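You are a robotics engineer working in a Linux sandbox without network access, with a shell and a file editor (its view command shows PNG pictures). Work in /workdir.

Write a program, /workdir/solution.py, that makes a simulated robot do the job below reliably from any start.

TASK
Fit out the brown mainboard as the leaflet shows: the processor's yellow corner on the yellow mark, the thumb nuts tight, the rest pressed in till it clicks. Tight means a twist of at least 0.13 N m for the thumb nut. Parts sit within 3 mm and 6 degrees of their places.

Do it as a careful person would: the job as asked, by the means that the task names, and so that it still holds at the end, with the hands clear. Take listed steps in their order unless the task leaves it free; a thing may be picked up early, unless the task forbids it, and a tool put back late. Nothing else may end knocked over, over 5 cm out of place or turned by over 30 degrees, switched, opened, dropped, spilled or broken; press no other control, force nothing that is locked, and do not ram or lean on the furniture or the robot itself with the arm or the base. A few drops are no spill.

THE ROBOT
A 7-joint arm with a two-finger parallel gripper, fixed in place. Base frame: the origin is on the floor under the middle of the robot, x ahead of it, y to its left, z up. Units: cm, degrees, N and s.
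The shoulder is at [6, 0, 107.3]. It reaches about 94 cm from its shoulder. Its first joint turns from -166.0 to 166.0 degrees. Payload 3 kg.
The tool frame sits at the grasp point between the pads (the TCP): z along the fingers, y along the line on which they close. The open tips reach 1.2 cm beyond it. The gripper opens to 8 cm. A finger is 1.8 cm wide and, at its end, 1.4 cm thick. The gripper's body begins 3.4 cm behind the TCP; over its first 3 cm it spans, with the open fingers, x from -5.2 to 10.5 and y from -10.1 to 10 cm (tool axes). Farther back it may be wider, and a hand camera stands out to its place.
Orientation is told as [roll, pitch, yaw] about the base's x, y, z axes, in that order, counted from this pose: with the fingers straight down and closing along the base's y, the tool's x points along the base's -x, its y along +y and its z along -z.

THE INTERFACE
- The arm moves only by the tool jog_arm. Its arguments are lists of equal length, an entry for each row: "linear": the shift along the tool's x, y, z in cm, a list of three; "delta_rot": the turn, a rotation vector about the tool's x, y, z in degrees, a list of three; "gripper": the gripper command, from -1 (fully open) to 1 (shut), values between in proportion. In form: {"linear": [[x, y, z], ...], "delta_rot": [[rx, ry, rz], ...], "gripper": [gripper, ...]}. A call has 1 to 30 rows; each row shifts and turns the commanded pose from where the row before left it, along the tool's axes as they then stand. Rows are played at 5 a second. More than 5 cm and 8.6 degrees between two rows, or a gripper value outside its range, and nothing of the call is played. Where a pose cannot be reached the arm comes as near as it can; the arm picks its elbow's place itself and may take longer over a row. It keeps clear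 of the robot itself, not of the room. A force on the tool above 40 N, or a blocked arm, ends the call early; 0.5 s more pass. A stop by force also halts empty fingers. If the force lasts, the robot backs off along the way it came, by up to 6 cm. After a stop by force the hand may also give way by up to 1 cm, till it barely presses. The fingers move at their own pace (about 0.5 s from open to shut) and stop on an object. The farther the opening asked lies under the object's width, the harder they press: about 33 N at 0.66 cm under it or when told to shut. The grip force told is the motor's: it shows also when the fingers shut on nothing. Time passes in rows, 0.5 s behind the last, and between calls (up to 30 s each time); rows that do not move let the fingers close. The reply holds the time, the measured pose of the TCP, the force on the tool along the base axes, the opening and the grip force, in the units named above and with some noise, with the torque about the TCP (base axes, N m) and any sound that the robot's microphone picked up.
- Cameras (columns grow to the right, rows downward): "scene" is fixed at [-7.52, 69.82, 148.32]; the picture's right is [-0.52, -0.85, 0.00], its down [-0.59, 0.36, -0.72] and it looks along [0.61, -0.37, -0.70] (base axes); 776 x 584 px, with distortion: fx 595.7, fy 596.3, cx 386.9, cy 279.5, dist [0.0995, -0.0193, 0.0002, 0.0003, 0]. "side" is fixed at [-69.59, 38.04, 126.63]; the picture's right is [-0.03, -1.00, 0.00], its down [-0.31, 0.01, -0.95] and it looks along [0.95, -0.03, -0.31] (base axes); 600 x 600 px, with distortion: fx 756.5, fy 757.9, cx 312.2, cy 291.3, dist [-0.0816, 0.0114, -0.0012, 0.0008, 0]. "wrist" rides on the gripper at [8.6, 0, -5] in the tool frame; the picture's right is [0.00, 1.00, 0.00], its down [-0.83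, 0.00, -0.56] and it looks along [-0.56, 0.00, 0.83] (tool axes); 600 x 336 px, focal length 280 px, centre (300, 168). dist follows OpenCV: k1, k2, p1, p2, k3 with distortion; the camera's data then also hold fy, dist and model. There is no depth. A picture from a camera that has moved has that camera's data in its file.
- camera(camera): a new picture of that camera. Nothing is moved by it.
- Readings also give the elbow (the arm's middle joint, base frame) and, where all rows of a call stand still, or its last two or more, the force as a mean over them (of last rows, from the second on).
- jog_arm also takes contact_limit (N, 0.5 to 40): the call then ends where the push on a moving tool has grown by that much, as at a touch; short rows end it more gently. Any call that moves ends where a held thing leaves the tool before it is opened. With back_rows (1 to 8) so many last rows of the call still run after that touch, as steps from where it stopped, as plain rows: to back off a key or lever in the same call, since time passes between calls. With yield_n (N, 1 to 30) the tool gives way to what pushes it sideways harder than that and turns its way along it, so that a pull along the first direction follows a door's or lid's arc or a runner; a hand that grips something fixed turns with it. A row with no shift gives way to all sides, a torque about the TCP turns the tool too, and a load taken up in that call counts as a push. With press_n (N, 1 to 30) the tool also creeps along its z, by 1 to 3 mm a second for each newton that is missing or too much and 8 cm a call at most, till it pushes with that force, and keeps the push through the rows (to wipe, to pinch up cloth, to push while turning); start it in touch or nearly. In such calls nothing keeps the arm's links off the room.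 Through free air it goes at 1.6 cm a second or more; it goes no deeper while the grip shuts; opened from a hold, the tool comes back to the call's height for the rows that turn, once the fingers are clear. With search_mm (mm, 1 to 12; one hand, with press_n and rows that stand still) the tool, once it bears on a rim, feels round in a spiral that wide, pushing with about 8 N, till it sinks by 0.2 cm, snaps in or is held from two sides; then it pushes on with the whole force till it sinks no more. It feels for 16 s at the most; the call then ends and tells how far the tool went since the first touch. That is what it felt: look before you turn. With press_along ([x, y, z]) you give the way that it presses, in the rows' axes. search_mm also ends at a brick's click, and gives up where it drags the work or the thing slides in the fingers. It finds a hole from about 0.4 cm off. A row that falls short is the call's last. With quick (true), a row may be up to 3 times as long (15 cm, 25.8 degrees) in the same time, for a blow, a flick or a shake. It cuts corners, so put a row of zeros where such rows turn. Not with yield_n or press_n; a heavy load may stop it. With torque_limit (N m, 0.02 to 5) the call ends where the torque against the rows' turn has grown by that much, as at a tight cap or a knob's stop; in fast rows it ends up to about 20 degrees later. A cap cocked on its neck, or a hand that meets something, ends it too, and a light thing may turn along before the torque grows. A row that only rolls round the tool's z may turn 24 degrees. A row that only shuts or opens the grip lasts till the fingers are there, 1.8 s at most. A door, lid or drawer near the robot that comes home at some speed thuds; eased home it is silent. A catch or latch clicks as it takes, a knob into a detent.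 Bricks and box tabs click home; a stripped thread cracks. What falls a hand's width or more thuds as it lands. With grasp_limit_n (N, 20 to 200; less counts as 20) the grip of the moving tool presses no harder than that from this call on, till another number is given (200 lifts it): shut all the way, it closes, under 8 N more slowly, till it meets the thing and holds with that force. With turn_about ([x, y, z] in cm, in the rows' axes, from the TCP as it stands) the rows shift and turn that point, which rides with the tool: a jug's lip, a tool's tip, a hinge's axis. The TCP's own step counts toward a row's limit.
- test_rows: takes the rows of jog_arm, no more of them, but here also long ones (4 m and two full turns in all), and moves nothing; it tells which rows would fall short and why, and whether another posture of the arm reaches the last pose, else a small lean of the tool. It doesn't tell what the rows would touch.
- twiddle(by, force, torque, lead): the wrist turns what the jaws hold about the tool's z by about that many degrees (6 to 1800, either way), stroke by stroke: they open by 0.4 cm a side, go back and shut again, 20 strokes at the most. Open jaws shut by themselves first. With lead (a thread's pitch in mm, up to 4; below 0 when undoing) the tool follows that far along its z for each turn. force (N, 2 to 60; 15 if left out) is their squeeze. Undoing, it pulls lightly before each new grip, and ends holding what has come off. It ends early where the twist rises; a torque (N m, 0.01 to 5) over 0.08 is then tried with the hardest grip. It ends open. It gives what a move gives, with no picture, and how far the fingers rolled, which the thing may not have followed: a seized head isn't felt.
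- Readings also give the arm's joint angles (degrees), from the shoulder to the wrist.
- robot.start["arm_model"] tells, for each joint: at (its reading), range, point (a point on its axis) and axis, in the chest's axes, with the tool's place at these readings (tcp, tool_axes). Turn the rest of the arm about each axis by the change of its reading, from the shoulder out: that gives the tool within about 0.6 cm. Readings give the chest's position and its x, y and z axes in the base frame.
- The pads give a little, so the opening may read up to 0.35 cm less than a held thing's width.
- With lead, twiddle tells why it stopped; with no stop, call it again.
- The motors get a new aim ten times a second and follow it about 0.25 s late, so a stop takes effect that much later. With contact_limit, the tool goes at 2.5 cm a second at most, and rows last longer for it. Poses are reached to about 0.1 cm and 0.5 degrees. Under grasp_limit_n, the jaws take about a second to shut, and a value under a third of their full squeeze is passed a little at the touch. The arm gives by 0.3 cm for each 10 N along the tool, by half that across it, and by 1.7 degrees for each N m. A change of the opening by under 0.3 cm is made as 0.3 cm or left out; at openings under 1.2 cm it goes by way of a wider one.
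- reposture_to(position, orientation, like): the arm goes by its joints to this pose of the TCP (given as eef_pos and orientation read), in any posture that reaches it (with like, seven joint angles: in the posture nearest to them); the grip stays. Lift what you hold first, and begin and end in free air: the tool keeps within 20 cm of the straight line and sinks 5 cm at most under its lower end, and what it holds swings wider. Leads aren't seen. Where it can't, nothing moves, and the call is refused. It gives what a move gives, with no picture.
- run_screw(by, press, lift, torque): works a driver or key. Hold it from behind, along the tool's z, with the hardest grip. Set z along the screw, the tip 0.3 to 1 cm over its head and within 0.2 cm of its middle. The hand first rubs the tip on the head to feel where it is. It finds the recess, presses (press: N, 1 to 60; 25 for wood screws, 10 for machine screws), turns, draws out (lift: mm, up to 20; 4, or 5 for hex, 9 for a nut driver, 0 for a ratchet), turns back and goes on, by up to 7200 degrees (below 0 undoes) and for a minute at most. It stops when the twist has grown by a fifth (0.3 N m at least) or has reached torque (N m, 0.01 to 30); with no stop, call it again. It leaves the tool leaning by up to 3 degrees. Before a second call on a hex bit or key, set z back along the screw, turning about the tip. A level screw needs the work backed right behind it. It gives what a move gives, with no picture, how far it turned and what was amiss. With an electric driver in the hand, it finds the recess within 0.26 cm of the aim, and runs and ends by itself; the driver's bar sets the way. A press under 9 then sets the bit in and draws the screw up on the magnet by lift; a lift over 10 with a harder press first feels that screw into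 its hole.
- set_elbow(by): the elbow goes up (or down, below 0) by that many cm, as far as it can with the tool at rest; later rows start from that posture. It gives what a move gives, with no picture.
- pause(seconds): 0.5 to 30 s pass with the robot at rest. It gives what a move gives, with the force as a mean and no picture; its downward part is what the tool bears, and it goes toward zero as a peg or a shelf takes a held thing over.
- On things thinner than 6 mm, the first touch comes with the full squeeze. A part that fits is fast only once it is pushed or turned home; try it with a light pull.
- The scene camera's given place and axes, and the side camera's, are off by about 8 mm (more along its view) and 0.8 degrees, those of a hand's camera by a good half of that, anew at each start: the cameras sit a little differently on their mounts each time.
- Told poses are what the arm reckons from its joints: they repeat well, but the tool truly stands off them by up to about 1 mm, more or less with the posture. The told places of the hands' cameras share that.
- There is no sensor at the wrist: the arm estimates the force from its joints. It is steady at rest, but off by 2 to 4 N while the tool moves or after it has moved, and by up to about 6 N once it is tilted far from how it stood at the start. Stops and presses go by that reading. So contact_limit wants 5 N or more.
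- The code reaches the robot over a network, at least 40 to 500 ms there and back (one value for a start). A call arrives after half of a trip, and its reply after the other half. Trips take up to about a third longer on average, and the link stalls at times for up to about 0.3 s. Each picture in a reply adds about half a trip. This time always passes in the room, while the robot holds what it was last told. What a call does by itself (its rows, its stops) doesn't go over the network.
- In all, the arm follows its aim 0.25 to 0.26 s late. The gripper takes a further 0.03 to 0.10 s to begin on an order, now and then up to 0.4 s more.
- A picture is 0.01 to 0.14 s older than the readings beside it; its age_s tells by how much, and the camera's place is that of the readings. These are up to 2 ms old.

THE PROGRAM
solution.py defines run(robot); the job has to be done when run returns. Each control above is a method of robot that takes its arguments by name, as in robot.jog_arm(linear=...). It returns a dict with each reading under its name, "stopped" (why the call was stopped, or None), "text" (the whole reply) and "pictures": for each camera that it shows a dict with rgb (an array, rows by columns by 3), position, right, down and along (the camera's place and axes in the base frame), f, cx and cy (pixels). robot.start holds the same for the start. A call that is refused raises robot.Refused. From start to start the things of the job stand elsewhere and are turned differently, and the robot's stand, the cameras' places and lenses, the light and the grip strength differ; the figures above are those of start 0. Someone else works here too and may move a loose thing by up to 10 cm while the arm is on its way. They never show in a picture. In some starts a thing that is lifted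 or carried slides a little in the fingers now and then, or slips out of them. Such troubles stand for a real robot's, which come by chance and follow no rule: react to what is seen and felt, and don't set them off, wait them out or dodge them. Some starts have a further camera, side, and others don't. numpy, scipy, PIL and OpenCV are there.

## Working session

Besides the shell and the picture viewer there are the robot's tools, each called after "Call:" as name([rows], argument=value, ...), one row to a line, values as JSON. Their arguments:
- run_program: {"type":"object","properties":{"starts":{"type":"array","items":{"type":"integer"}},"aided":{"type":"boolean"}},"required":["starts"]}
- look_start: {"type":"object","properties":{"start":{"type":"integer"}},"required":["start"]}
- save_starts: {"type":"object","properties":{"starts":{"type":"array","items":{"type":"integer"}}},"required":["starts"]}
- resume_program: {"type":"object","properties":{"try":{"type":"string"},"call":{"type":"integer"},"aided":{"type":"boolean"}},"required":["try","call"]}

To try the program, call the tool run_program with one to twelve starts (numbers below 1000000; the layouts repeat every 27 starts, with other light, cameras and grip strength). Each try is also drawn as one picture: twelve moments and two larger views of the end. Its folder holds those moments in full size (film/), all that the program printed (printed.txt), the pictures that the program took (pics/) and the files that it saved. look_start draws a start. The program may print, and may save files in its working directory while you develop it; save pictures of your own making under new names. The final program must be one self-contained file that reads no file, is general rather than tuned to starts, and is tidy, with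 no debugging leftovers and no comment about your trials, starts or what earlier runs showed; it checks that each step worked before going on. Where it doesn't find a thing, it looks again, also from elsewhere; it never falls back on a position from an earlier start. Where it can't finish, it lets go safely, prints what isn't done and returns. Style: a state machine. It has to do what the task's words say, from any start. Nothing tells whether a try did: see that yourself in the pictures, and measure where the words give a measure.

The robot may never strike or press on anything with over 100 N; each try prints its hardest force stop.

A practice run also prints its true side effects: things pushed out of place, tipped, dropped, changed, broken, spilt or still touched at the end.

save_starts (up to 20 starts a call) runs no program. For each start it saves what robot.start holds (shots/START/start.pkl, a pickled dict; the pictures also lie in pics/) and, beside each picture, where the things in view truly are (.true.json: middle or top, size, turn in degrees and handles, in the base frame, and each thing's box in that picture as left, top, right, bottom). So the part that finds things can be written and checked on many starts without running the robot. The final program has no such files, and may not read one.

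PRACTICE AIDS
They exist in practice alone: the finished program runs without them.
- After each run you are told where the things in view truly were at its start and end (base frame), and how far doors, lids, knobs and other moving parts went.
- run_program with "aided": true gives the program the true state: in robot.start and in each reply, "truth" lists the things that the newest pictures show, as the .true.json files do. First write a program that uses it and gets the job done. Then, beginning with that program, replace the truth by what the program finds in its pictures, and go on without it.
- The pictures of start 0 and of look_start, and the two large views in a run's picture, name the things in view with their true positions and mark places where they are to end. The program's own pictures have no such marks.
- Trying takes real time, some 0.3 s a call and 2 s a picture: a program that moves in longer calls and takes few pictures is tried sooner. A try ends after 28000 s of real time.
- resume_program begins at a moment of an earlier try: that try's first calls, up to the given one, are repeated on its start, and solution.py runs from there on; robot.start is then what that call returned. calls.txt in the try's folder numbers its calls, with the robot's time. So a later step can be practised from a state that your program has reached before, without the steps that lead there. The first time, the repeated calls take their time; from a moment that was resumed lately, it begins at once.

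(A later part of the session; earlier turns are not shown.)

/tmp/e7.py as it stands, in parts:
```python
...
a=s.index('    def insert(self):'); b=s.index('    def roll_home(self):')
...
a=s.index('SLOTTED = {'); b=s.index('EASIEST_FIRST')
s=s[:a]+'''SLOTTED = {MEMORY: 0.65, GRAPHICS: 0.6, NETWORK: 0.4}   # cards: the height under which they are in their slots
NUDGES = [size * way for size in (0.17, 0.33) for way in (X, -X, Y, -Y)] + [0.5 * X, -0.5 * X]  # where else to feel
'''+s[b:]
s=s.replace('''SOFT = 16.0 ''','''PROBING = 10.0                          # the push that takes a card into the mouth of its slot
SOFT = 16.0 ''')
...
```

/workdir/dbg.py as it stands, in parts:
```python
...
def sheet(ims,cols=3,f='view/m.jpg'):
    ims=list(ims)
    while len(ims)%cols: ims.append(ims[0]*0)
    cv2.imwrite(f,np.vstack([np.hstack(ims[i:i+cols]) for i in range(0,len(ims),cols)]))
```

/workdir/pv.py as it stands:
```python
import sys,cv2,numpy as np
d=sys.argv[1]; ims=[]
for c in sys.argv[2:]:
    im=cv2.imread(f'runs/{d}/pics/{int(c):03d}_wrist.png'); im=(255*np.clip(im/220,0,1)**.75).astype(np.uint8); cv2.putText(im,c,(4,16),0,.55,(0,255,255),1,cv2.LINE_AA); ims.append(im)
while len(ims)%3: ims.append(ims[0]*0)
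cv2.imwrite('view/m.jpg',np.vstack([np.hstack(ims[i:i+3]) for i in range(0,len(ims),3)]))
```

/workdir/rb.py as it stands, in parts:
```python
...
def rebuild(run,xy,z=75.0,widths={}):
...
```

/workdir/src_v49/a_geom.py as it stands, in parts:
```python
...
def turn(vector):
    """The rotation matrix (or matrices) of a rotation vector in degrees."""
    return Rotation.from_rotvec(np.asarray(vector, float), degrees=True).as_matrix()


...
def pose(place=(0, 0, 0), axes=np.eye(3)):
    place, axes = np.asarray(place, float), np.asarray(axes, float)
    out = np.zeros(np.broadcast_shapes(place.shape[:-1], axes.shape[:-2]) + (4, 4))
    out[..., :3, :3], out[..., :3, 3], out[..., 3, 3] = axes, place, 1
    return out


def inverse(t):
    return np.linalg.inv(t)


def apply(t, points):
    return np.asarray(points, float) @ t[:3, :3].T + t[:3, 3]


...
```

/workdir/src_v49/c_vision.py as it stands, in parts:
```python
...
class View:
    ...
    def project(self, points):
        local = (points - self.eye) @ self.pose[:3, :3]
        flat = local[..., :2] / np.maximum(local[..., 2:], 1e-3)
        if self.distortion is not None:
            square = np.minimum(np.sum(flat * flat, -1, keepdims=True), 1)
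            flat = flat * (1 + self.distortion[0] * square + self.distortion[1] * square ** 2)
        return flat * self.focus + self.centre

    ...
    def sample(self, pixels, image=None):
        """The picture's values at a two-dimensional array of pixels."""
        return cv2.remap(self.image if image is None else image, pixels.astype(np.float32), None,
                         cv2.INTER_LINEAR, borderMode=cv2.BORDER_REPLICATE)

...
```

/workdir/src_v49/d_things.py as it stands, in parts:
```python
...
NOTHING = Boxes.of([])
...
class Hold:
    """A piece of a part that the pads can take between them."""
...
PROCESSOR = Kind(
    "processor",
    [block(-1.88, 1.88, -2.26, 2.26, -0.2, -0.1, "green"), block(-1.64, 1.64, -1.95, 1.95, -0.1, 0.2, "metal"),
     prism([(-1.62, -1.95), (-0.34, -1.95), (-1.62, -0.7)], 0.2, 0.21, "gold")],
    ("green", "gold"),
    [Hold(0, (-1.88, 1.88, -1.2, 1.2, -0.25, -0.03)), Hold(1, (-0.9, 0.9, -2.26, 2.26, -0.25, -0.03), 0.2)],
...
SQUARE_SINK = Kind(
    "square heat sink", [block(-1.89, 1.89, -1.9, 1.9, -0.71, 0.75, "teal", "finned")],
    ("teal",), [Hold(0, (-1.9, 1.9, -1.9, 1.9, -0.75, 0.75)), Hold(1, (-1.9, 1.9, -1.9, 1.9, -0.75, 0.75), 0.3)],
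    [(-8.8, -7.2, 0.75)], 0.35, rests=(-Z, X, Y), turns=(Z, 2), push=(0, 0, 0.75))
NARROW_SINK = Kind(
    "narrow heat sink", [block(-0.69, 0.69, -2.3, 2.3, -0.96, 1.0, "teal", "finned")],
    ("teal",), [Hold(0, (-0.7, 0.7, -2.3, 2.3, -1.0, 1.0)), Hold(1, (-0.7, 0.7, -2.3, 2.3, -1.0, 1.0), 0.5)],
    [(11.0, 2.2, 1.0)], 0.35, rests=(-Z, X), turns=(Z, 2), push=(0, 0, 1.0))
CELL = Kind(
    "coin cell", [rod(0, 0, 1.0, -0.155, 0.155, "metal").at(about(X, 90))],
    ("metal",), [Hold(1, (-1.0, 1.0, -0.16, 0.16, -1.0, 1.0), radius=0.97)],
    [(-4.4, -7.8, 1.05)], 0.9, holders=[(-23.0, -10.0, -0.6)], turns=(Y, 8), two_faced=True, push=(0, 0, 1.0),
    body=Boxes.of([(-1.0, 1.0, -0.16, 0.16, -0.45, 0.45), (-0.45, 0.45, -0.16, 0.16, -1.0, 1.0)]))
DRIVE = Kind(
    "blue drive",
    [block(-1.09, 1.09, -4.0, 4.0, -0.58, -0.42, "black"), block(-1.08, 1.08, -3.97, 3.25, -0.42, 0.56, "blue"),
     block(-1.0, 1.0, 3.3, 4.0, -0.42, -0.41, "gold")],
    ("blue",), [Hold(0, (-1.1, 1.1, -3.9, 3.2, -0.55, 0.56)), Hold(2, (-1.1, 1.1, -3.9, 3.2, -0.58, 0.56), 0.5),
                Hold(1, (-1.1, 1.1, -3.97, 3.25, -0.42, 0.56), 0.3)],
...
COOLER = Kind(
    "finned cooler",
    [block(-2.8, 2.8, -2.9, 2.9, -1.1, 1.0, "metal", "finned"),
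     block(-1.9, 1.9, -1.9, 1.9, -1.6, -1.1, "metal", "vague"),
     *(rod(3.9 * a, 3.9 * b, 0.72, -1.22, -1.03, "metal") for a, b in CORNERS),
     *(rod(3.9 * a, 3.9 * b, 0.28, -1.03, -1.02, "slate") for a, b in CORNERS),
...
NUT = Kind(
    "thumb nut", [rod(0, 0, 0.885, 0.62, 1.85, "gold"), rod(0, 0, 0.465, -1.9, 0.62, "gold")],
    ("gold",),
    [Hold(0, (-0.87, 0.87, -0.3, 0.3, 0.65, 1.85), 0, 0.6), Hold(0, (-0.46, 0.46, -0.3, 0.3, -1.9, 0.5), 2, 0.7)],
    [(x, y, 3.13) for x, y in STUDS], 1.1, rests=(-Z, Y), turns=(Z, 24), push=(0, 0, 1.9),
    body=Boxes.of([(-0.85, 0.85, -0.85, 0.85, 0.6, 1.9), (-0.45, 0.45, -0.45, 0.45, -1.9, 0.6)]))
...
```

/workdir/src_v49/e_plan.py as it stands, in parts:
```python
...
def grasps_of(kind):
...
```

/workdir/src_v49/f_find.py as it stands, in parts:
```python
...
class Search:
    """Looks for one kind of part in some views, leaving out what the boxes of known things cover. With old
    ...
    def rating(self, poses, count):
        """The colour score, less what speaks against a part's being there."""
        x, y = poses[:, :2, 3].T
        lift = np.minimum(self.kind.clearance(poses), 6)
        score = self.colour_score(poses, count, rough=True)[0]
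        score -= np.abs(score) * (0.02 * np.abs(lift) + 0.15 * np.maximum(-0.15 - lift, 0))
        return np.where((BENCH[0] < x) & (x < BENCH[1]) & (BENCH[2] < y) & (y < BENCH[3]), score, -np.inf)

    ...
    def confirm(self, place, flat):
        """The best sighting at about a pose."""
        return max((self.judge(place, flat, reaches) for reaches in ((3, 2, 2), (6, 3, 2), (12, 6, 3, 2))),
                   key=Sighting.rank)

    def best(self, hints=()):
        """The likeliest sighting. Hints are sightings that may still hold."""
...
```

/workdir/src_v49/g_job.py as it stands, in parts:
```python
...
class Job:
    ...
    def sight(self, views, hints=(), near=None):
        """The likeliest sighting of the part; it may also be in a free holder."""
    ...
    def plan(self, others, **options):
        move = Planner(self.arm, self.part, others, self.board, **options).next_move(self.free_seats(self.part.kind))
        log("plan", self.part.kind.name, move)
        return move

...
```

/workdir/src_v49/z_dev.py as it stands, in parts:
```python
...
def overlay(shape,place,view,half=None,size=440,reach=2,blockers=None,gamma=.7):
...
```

```bash
cd /workdir; cp solution.py final_v51.py; ls runs/051_start115/pics | grep wrist.json | cut -c1-3 | tr '\n' ' '; echo; ls runs/051_start109/pics | grep wrist.json | cut -c1-3 | tr '\n' ' '; echo; awk '{printf "%s:%s:%s ", $1,$2,substr($4,1,3)}' runs/051_start115/calls.txt | cut -c1-5000
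```

```text
000 004 006 009 012 014 017 019 023 025 028 030 033 036 039 049 061 064 073 075 095 103 123 131 151 160 162 165 168 170 173 175 177 179 181 184 186 188 190 192 194 197 199 201 203 206 213 221 224 231 239 242 244 246 248 250 253 255 257 259 261 264 266 268 270 272 275 277 279 281 283 
000 004 006 009 011 014 016 019 022 024 027 029 032 034 037 046 059 061 070 088 090 093 101 110 112 121 142 150 167 176 195 202 214 216 224 226 228 232 234 236 238 246 248 250 254 256 258 260 268 279 300 303 310 320 341 343 350 363 383 385 387 390 392 395 397 399 402 404 408 410 412 414 416 418 420 422 424 426 428 430 432 434 437 439 441 443 445 447 449 451 453 455 457 459 461 463 465 468 470 472 474 476 478 480 482 484 486 488 490 492 494 496 498 501 503 505 507 509 511 513 515 517 519 521 523 525 527 529 531 534 536 538 540 542 544 546 548 550 552 
1:0.3:cam 2:9.3:jog 3:9.8:cam 4:14.2:jog 5:14.6:cam 6:18.8:jog 7:19.2:cam 8:23.3:jog 9:23.8:cam 10:26.3:jog 11:26.8:cam 12:30.9:jog 13:31.4:cam 14:35.7:jog 15:36.2:cam 16:52.5:jog 17:53.0:cam 18:56.7:jog 19:57.2:cam 20:62.9:jog 21:63.4:cam 22:67.9:jog 23:68.4:cam 24:72.9:jog 25:73.4:cam 26:77.9:jog 27:78.4:cam 28:112.6:jog 29:113.1:cam 30:118.9:jog 31:120.9:jog 32:122.6:jog 33:124.1:jog 34:125.7:jog 35:128.6:jog 36:131.7:jog 37:132.2:cam 38:134.7:jog 39:136.0:jog 40:137.4:jog 41:139.9:jog 42:141.4:jog 43:142.9:jog 44:144.3:jog 45:146.3:jog 46:148.8:jog 47:149.3:cam 48:155.1:jog 49:155.6:cam 50:162.4:jog 51:164.0:jog 52:165.5:jog 53:167.1:jog 54:170.1:jog 55:173.8:jog 56:174.3:cam 57:176.3:jog 58:176.8:cam 59:178.7:jog 60:180.1:jog 61:181.5:jog 62:183.1:jog 63:184.9:jog 64:186.3:jog 65:187.7:jog 66:189.1:jog 67:190.5:jog 68:191.9:jog 69:193.3:jog 70:194.7:jog 71:196.1:jog 72:197.9:jog 73:199.7:jog 74:203.8:jog 75:204.3:cam 76:211.2:jog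 77:212.8:jog 78:214.3:jog 79:216.4:jog 80:219.4:jog 81:224.3:jog 82:224.8:cam 83:226.8:jog 84:228.2:jog 85:229.6:jog 86:231.2:jog 87:232.8:jog 88:234.2:jog 89:235.6:jog 90:236.9:jog 91:238.3:jog 92:239.8:jog 93:241.1:jog 94:242.5:jog 95:243.9:jog 96:245.3:jog 97:247.3:jog 98:249.2:jog 99:253.3:jog 100:253.8:cam 101:259.5:jog 102:261.2:jog 103:262.7:jog 104:264.3:jog 105:267.3:jog 106:270.5:jog 107:271.0:cam 108:272.9:jog 109:274.3:jog 110:275.7:jog 111:277.4:jog 112:278.8:jog 113:280.1:jog 114:281.5:jog 115:283.0:jog 116:284.3:jog 117:285.7:jog 118:287.1:jog 119:288.5:jog 120:289.9:jog 121:291.2:jog 122:293.3:jog 123:295.1:jog 124:298.9:jog 125:299.3:cam 126:304.9:jog 127:306.9:jog 128:308.6:jog 129:310.1:jog 130:311.7:jog 131:314.7:jog 132:316.7:jog 133:317.2:cam 134:319.9:jog 135:320.4:cam 136:325.3:jog 137:325.8:cam 138:333.1:jog 139:334.9:jog 140:335.4:cam 141:340.6:jog 142:341.1:cam 143:346.0:jog 144:346.5:cam 145:353.1:jog 146:353.6:cam 147:357.9:jog 148:358.4:cam 149:360.9:jog 150:361.4:cam 151:363.9:jog 152:364.4:cam 153:367.1:jog 154:367.6:cam 155:370.1:jog 156:370.5:cam 157:373.0:jog 158:373.5:cam 159:376.0:jog 160:376.5:cam 161:379.0:jog 162:379.5:cam 163:382.2:jog 164:382.7:cam 165:385.1:jog 166:385.6:cam 167:387.9:jog 168:388.3:cam 169:396.0:jog 170:396.4:cam 171:402.8:jog 172:403.3:cam 173:436.1:jog 174:436.6:cam 175:441.4:jog 176:443.1:jog 177:444.6:jog 178:446.2:jog 179:449.2:jog 180:452.6:jog 181:453.1:cam 182:454.9:jog 183:456.3:jog 184:457.6:jog 185:459.2:jog 186:460.8:jog 187:462.6:jog 188:463.0:cam 189:488.1:jog 190:488.6:cam 191:493.4:jog 192:495.1:jog 193:496.6:jog 194:498.7:jog 195:501.7:jog 196:503.7:jog 197:504.2:cam 198:506.2:jog 199:507.6:jog 200:509.0:jog 201:510.6:jog 202:512.2:jog 203:514.1:jog 204:514.5:cam 205:543.8:jog 206:544.3:cam 207:548.0:jog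 208:548.5:cam 209:553.4:jog 210:553.8:cam 211:559.6:jog 212:560.1:cam 213:566.5:jog 214:567.0:cam 215:596.6:jog 216:597.1:cam 217:603.4:jog 218:603.9:cam 219:609.6:jog 220:610.1:cam 221:615.8:jog 222:616.3:cam 223:622.6:jog 224:623.1:cam 225:649.8:jog 226:650.3:cam 227:656.6:jog 228:657.0:cam 229:659.6:jog 230:660.1:cam 231:666.2:jog 232:666.7:cam 233:673.9:jog 234:674.4:cam 235:701.4:jog 236:701.9:cam 237:708.2:jog 238:708.7:cam 239:711.2:jog 240:711.7:cam 241:717.3:jog 242:717.8:cam 243:724.9:jog 244:725.4:cam 245:739.3:jog 
```

View /workdir/runs/051_start115/film.png

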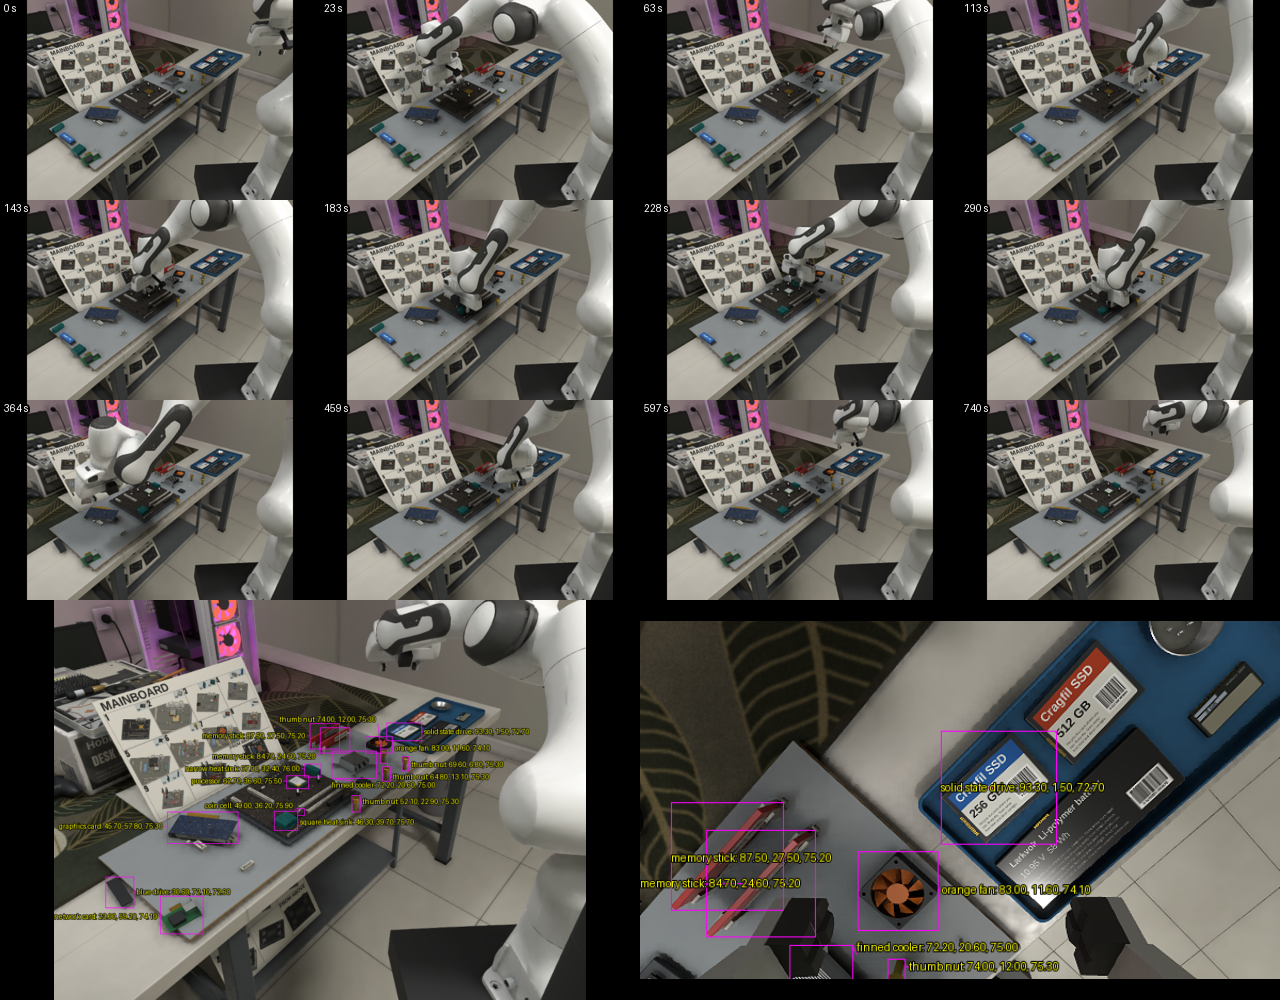

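```bash
cd /workdir && python pv.py 051_start115 151 160 162 165 168 170 173 175 177 179 194 197 199 201 203 2>&1 | tail -3; cp view/m.jpg view/a.jpg; python pv.py 051_start109 363 383 385 387 390 392 395 397 399 402 404 408 2>&1 | tail -3; cp view/m.jpg view/b.jpg;  awk '$1>290{printf "%s:%s:%s ", $1,$2,substr($4,1,3)}' runs/051_start109/calls.txt | cut -c1-1800
```

```text
291:643.7:jog 292:649.7:jog 293:655.9:jog 294:661.9:jog 295:668.0:jog 296:674.0:jog 297:678.2:jog 298:689.9:twi 299:690.9:jog 300:691.9:jog 301:692.1:cam 302:706.9:jog 303:707.1:cam 304:710.7:jog 305:712.0:jog 306:713.2:jog 307:714.4:jog 308:717.1:jog 309:720.8:jog 310:720.9:cam 311:722.5:jog 312:723.6:jog 313:724.6:jog 314:725.8:jog 315:727.6:jog 316:728.7:jog 317:729.7:jog 318:730.8:jog 319:731.8:jog 320:733.5:jog 321:734.9:jog 322:735.0:cam 323:740.8:jog 324:742.1:jog 325:743.4:jog 326:744.6:jog 327:750.6:jog 328:756.5:jog 329:762.5:jog 330:768.5:jog 331:774.6:jog 332:780.7:jog 333:786.8:jog 334:792.6:jog 335:798.6:jog 336:802.9:jog 337:814.8:twi 338:815.9:jog 339:816.9:jog 340:817.0:cam 341:840.4:jog 342:840.5:cam 343:844.9:jog 344:845.0:cam 345:851.8:jog 346:853.2:jog 347:853.3:cam 348:857.6:jog 349:857.7:cam 350:862.1:jog 351:862.2:cam 352:889.6:jog 353:889.8:cam 354:894.1:jog 355:894.3:cam 356:901.0:jog 357:902.5:jog 358:902.6:cam 359:907.4:jog 360:907.5:cam 361:914.4:jog 362:915.4:jog 363:915.5:cam 364:923.0:jog 365:923.1:cam 366:925.1:jog 367:925.2:cam 368:927.2:jog 369:927.3:cam 370:929.2:jog 371:929.4:cam 372:931.5:jog 373:931.7:cam 374:933.6:jog 375:933.8:cam 376:935.7:jog 377:935.9:cam 378:937.8:jog 379:938.0:cam 380:939.9:jog 381:940.1:cam 382:942.2:jog 383:942.4:cam 384:944.1:jog 385:944.3:cam 386:946.0:jog 387:946.1:cam 388:953.9:jog 389:954.1:cam 390:960.8:jog 391:960.9:cam 392:970.6:jog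 393:970.8:cam 394:972.8:jog 395:972.9:cam 396:974.8:jog 397:975.0:cam 398:976.9:jog 399:977.1:cam 400:979.2:jog 401:979.4:cam 402:981.3:jog 403:981.5:cam 404:983.6:jog 405:983.7:cam 406:985.7:jog 407:985.8:cam 408:987.8:jog 409:987.9:cam 410:991.7:jog 411:991.8:cam 412:993.8:jog 413:993.9:cam 414:995.9:jog 415:996.0:cam 416:1004.2:jog 417:1004.3:cam 418:1011.0:jog 419:1
```

View /workdir/view/a.jpg

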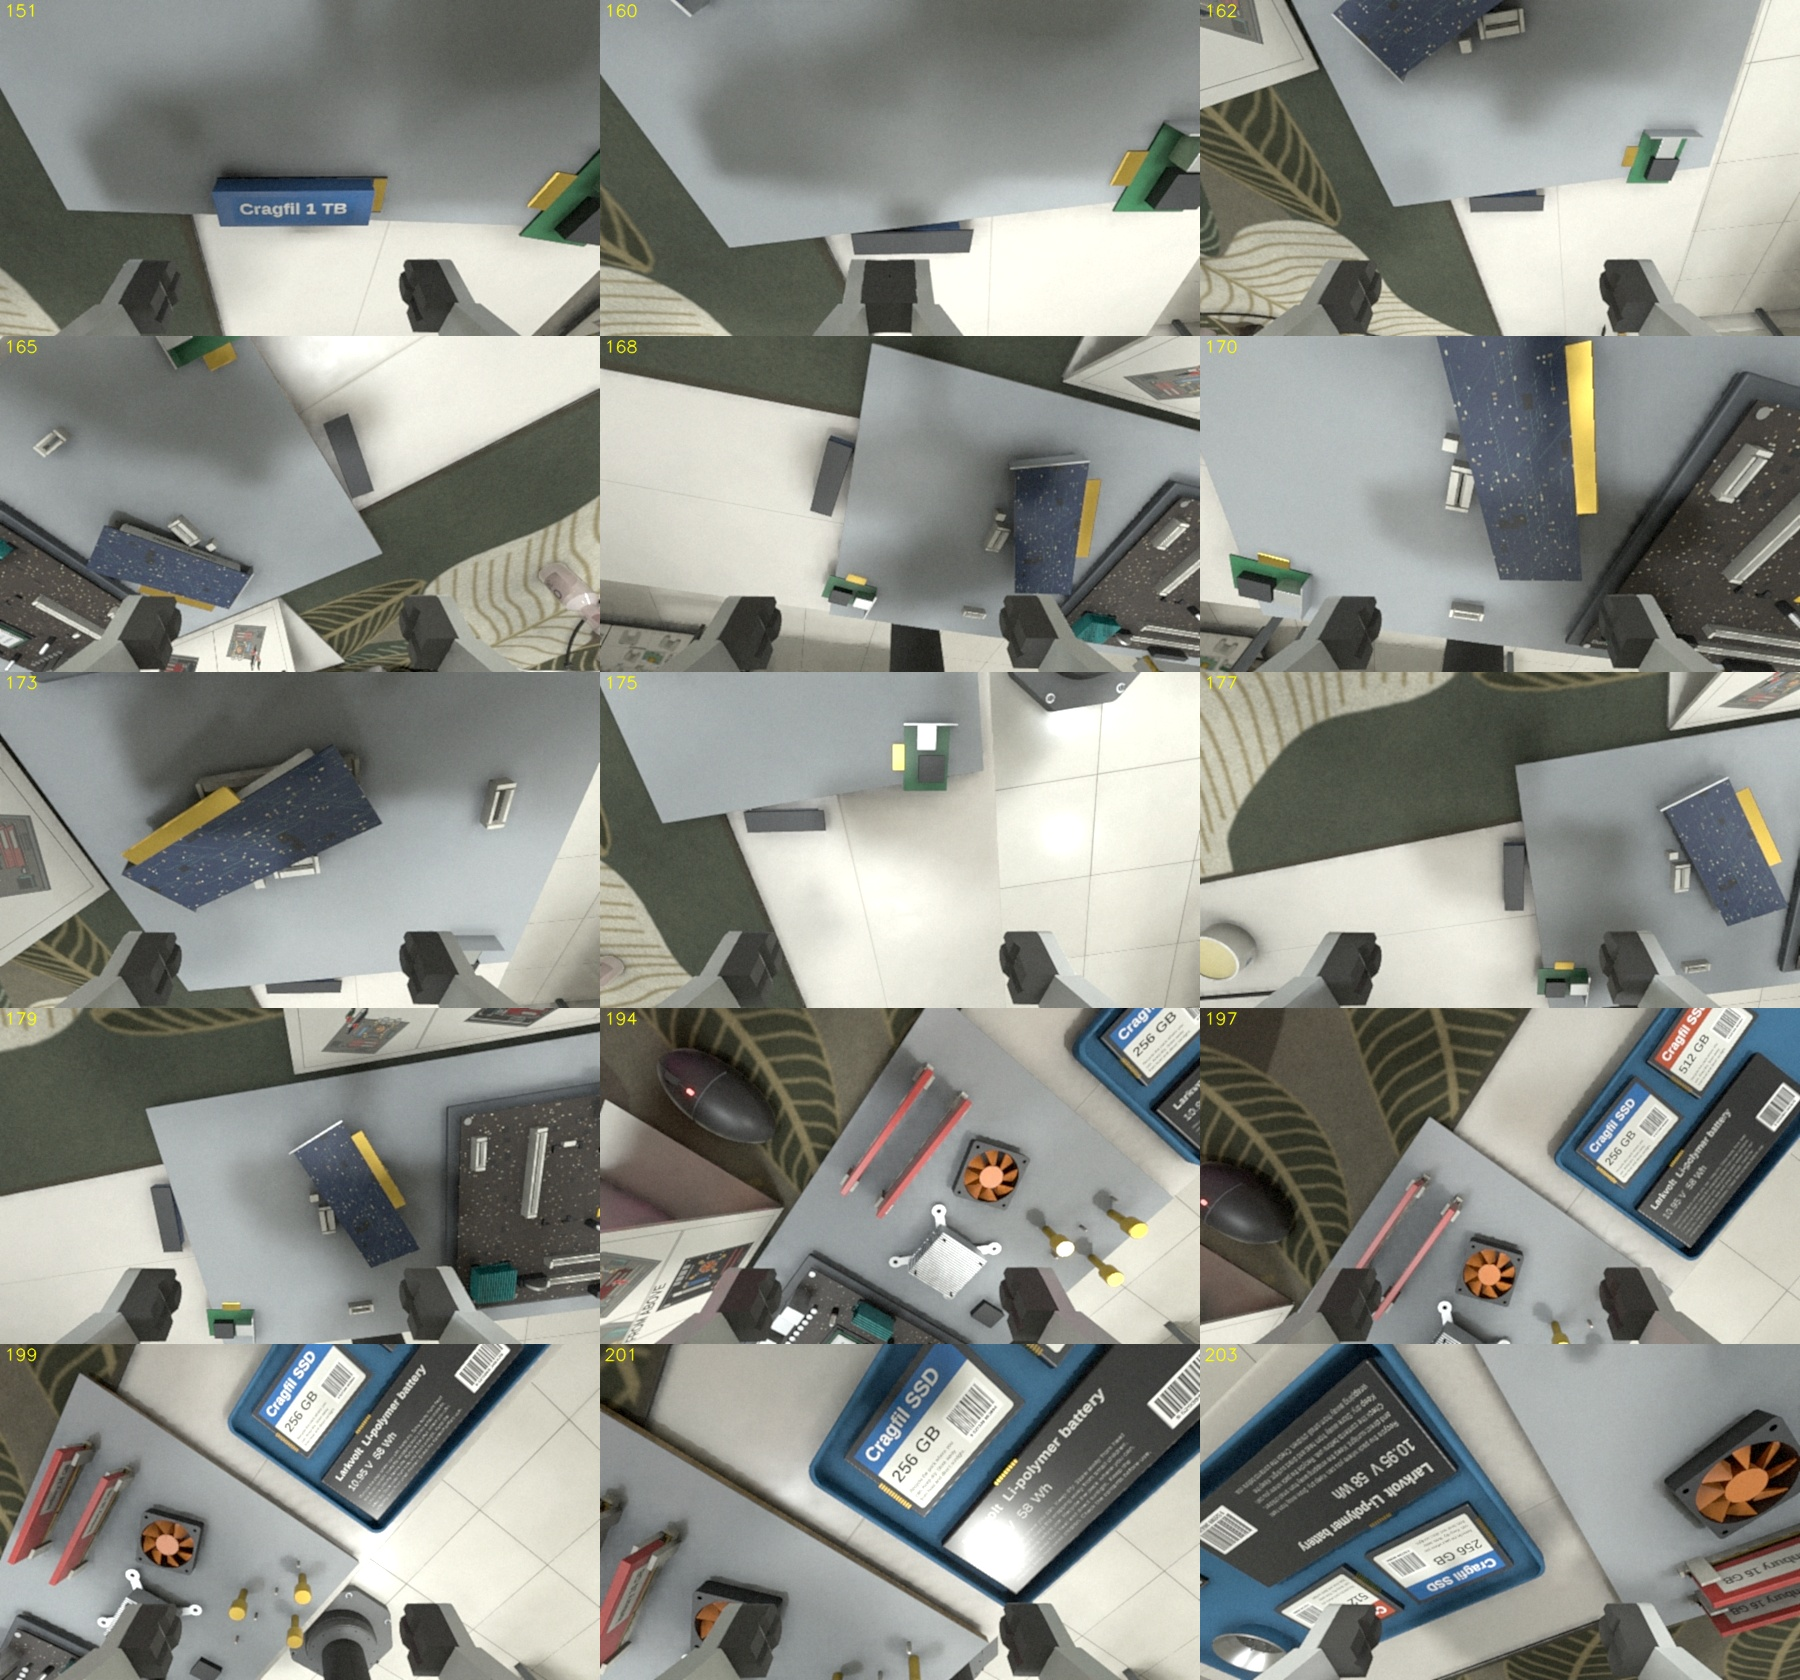

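View /workdir/view/b.jpg

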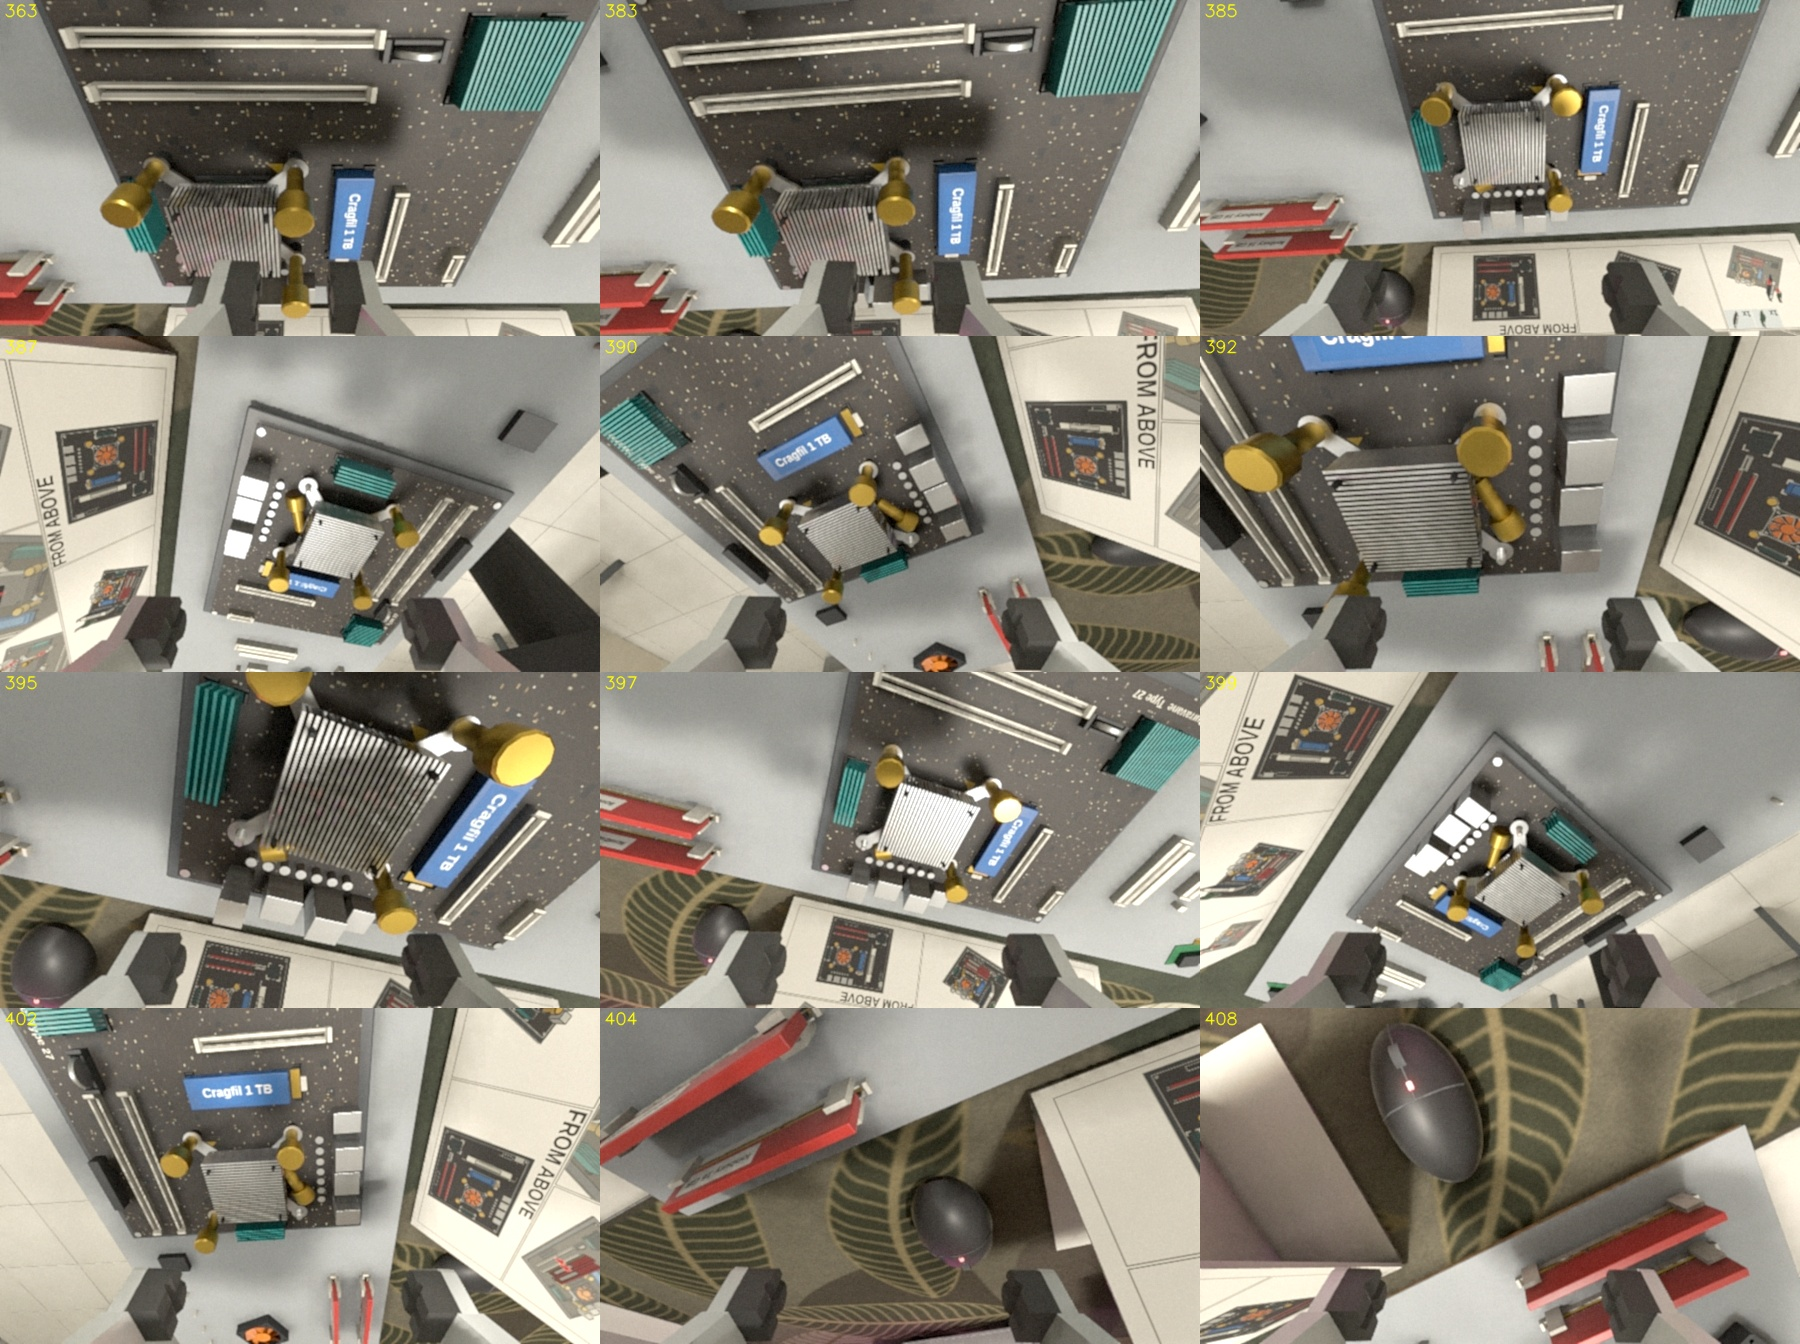

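```bash
cd /workdir && python pv.py 051_start109 224 226 228 232 234 236 238 246 248 250 254 256 258 260 268 2>&1 | tail -3; awk '$1>190&&$1<262{printf "%s:%s:%s ", $1,$2,substr($4,1,3)}' runs/051_start109/calls.txt | cut -c1-1800
```

```text
191:379.2:jog 192:380.5:jog 193:383.1:jog 194:385.4:jog 195:385.6:cam 196:387.3:jog 197:387.5:cam 198:391.8:jog 199:392.0:cam 200:398.7:jog 201:400.8:jog 202:400.9:cam 203:404.5:jog 204:404.7:cam 205:409.0:jog 206:409.2:cam 207:416.6:jog 208:416.8:cam 209:420.9:jog 210:422.2:jog 211:423.4:jog 212:424.6:jog 213:427.2:jog 214:430.0:jog 215:430.1:cam 216:431.6:jog 217:431.8:cam 218:436.1:jog 219:436.3:cam 220:443.0:jog 221:445.1:jog 222:445.2:cam 223:449.3:jog 224:449.4:cam 225:453.8:jog 226:453.9:cam 227:459.6:jog 228:459.8:cam 229:465.4:jog 230:466.7:jog 231:467.9:jog 232:469.1:jog 233:471.8:jog 234:475.1:jog 235:475.2:cam 236:476.9:jog 237:477.9:jog 238:478.9:jog 239:480.1:jog 240:481.6:jog 241:482.6:jog 242:483.7:jog 243:484.7:jog 244:486.0:jog 245:487.4:jog 246:487.5:cam 247:492.5:jog 248:493.7:jog 249:495.1:jog 250:496.2:jog 251:502.4:jog 252:508.5:jog 253:514.5:jog 254:520.5:jog 255:526.4:jog 256:532.4:jog 257:538.6:jog 258:544.6:jog 259:550.7:jog 260:554.9:jog 261:568.1:twi 
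```

View /workdir/view/m.jpg

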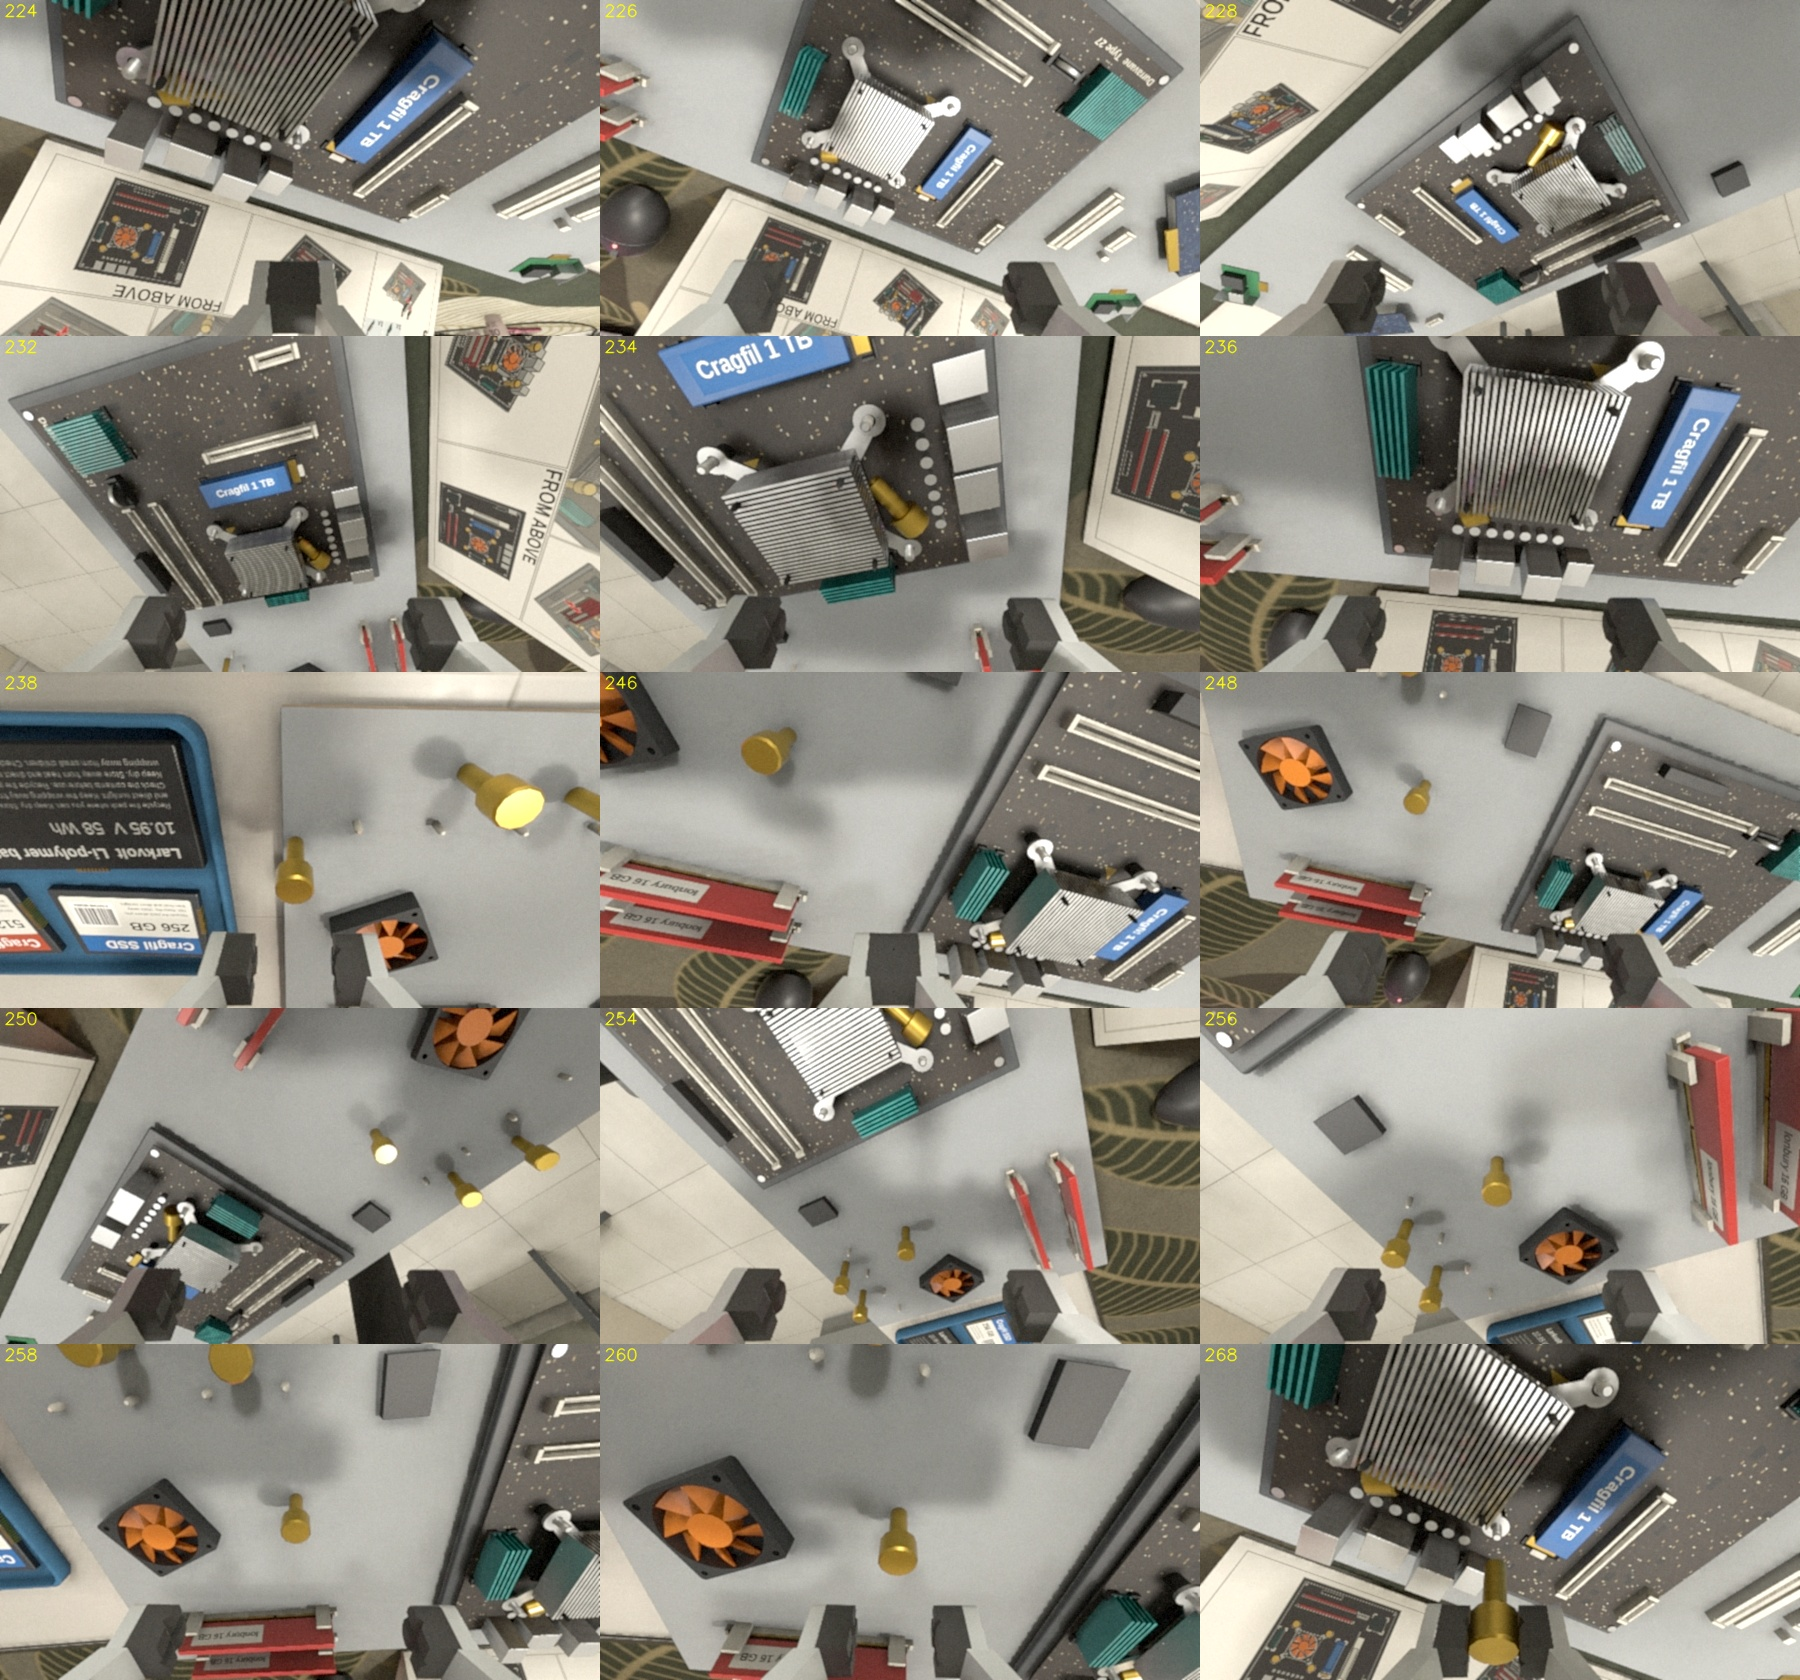

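```bash
cd /workdir && cat > t70.py <<'E'
from rb import *
import time
os.chdir('/tmp')
job,V=rebuild('051_start109',(57.7,31.4))
for p in job.parts:
    if p.kind in (PROCESSOR,SQUARE_SINK,NARROW_SINK,CELL,DRIVE,COOLER): p.seat=p.kind.seats[0]; p.pose=pose(p.seat); p.done=True
job.part=[p for p in job.parts if p.kind is NUT][0]
ns=(234,236,226,228,232)
s=job.sight([V[n] for n in ns]); print(fmt(s),fmt(s.pose))
pickle.dump(s,open('/workdir/runs/051_start109/nut.pkl','wb'))
sheet([overlay(NUT.shape,s.pose,V[n]) for n in ns+(392,)],3,'/workdir/view/b.jpg')
job.part.pose,job.part.flat=s.pose,s.flat
t=time.time(); m=job.plan(job.others); print(m.cost,time.time()-t)
NUT.holds.append(Hold(2,(-0.85,0.85,-0.85,0.85,0.62,1.85),2,0.1,0.85)); grasps_of.cache_clear()
t=time.time(); m=job.plan(job.others); print(m.cost,time.time()-t)
E
cat > t71.py <<'E'
from rb import *
import time
os.chdir('/tmp')
job,V=rebuild('051_start115',(57.7,38.6))
job.part=[p for p in job.parts if p.kind is DRIVE][0]
ns=(162,165,168,175,177,179)
S=Search(DRIVE,[V[n] for n in ns],NOTHING); c=apply(inverse(job.arm.frame),np.array([30.6,72.1,72.6])); print(c)
for yaw in (-8,172):
    s=S.confirm(pose(c,turn(Z*yaw)@turn(Y*180)),True); print(fmt(s),fmt(s.pose),S.rating(s.pose[None],600))
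    if yaw==-8 or s.merit>best.merit: best=s
s=best
for n in ns:
    v=V[n]; px=v.project(apply(s.pose,np.array([[[0,0,-.58],[4,0,0],[-4,0,0]]]))); print(n,v.sample(px)[0].round().tolist())
pickle.dump(s,open('/workdir/runs/051_start115/drive.pkl','wb'))
sheet([overlay(DRIVE.shape,s.pose,V[n]) for n in ns],3,'/workdir/view/a.jpg')
job.part.pose,job.part.flat=s.pose,s.flat
t=time.time(); m=job.plan(job.others); print(m.cost,time.time()-t)
E
(OMP_NUM_THREADS=1 timeout 250 python t70.py > /tmp/o70 2>&1 &  OMP_NUM_THREADS=1 timeout 250 python t71.py > /tmp/o71 2>&1; wait); cat /tmp/o70 /tmp/o71; python -c "
import cv2,numpy as np
cv2.imwrite('view/m.jpg',np.vstack([cv2.imread('view/a.jpg'),cv2.imread('view/b.jpg')]))"
```

```text
cal 0.7754328675713331 [57.69 31.51 75.06] [0.89 0.9  0.95]
sight [sup 0.61 col 0.83 m 1.63 flat  at [6.  6.1 0.9] up [ 1. -0. -0.]] thumb nut
[sup 0.61 col 0.83 m 1.63 flat  at [6.  6.1 0.9] up [ 1. -0. -0.]] [6.02 6.14 0.86]r[-113.8  -24.7 -113.7]
plan thumb nut NONE
inf 9.879154920578003
plan thumb nut NONE
inf 10.238173007965088
cal 0.7598040501519308 [57.65 38.42 75.11] [1.05 1.   1.  ]
[-42.94   4.65  -2.54]
[sup 0.68 col -0.24 m 1.20 flat UNSURE at [-42.8   4.6  -2.6] up [-0.  0. -1.]] [-42.83   4.58  -2.57]r[ 12.3 179.5   0. ] [-12.97]
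[sup 0.73 col -0.24 m 1.26 flat UNSURE at [-42.8   4.6  -2.6] up [ 0.  0. -1.]] [-42.82   4.59  -2.56]r[179.5 -12.5   0.1] [-11.68]
162 [[72.0, 72.0, 71.0], [157.0, 157.0, 157.0], [224.0, 212.0, 200.0]]
165 [[60.0, 60.0, 60.0], [133.0, 133.0, 134.0], [206.0, 195.0, 183.0]]
168 [[59.0, 56.0, 56.0], [110.0, 109.0, 107.0], [189.0, 181.0, 169.0]]
175 [[69.0, 68.0, 67.0], [136.0, 139.0, 139.0], [215.0, 203.0, 192.0]]
177 [[63.0, 60.0, 60.0], [109.0, 107.0, 105.0], [167.0, 158.0, 144.0]]
179 [[61.0, 59.0, 58.0], [144.0, 143.0, 144.0], [200.0, 190.0, 179.0]]
plan blue drive NONE
inf 6.618692398071289
```

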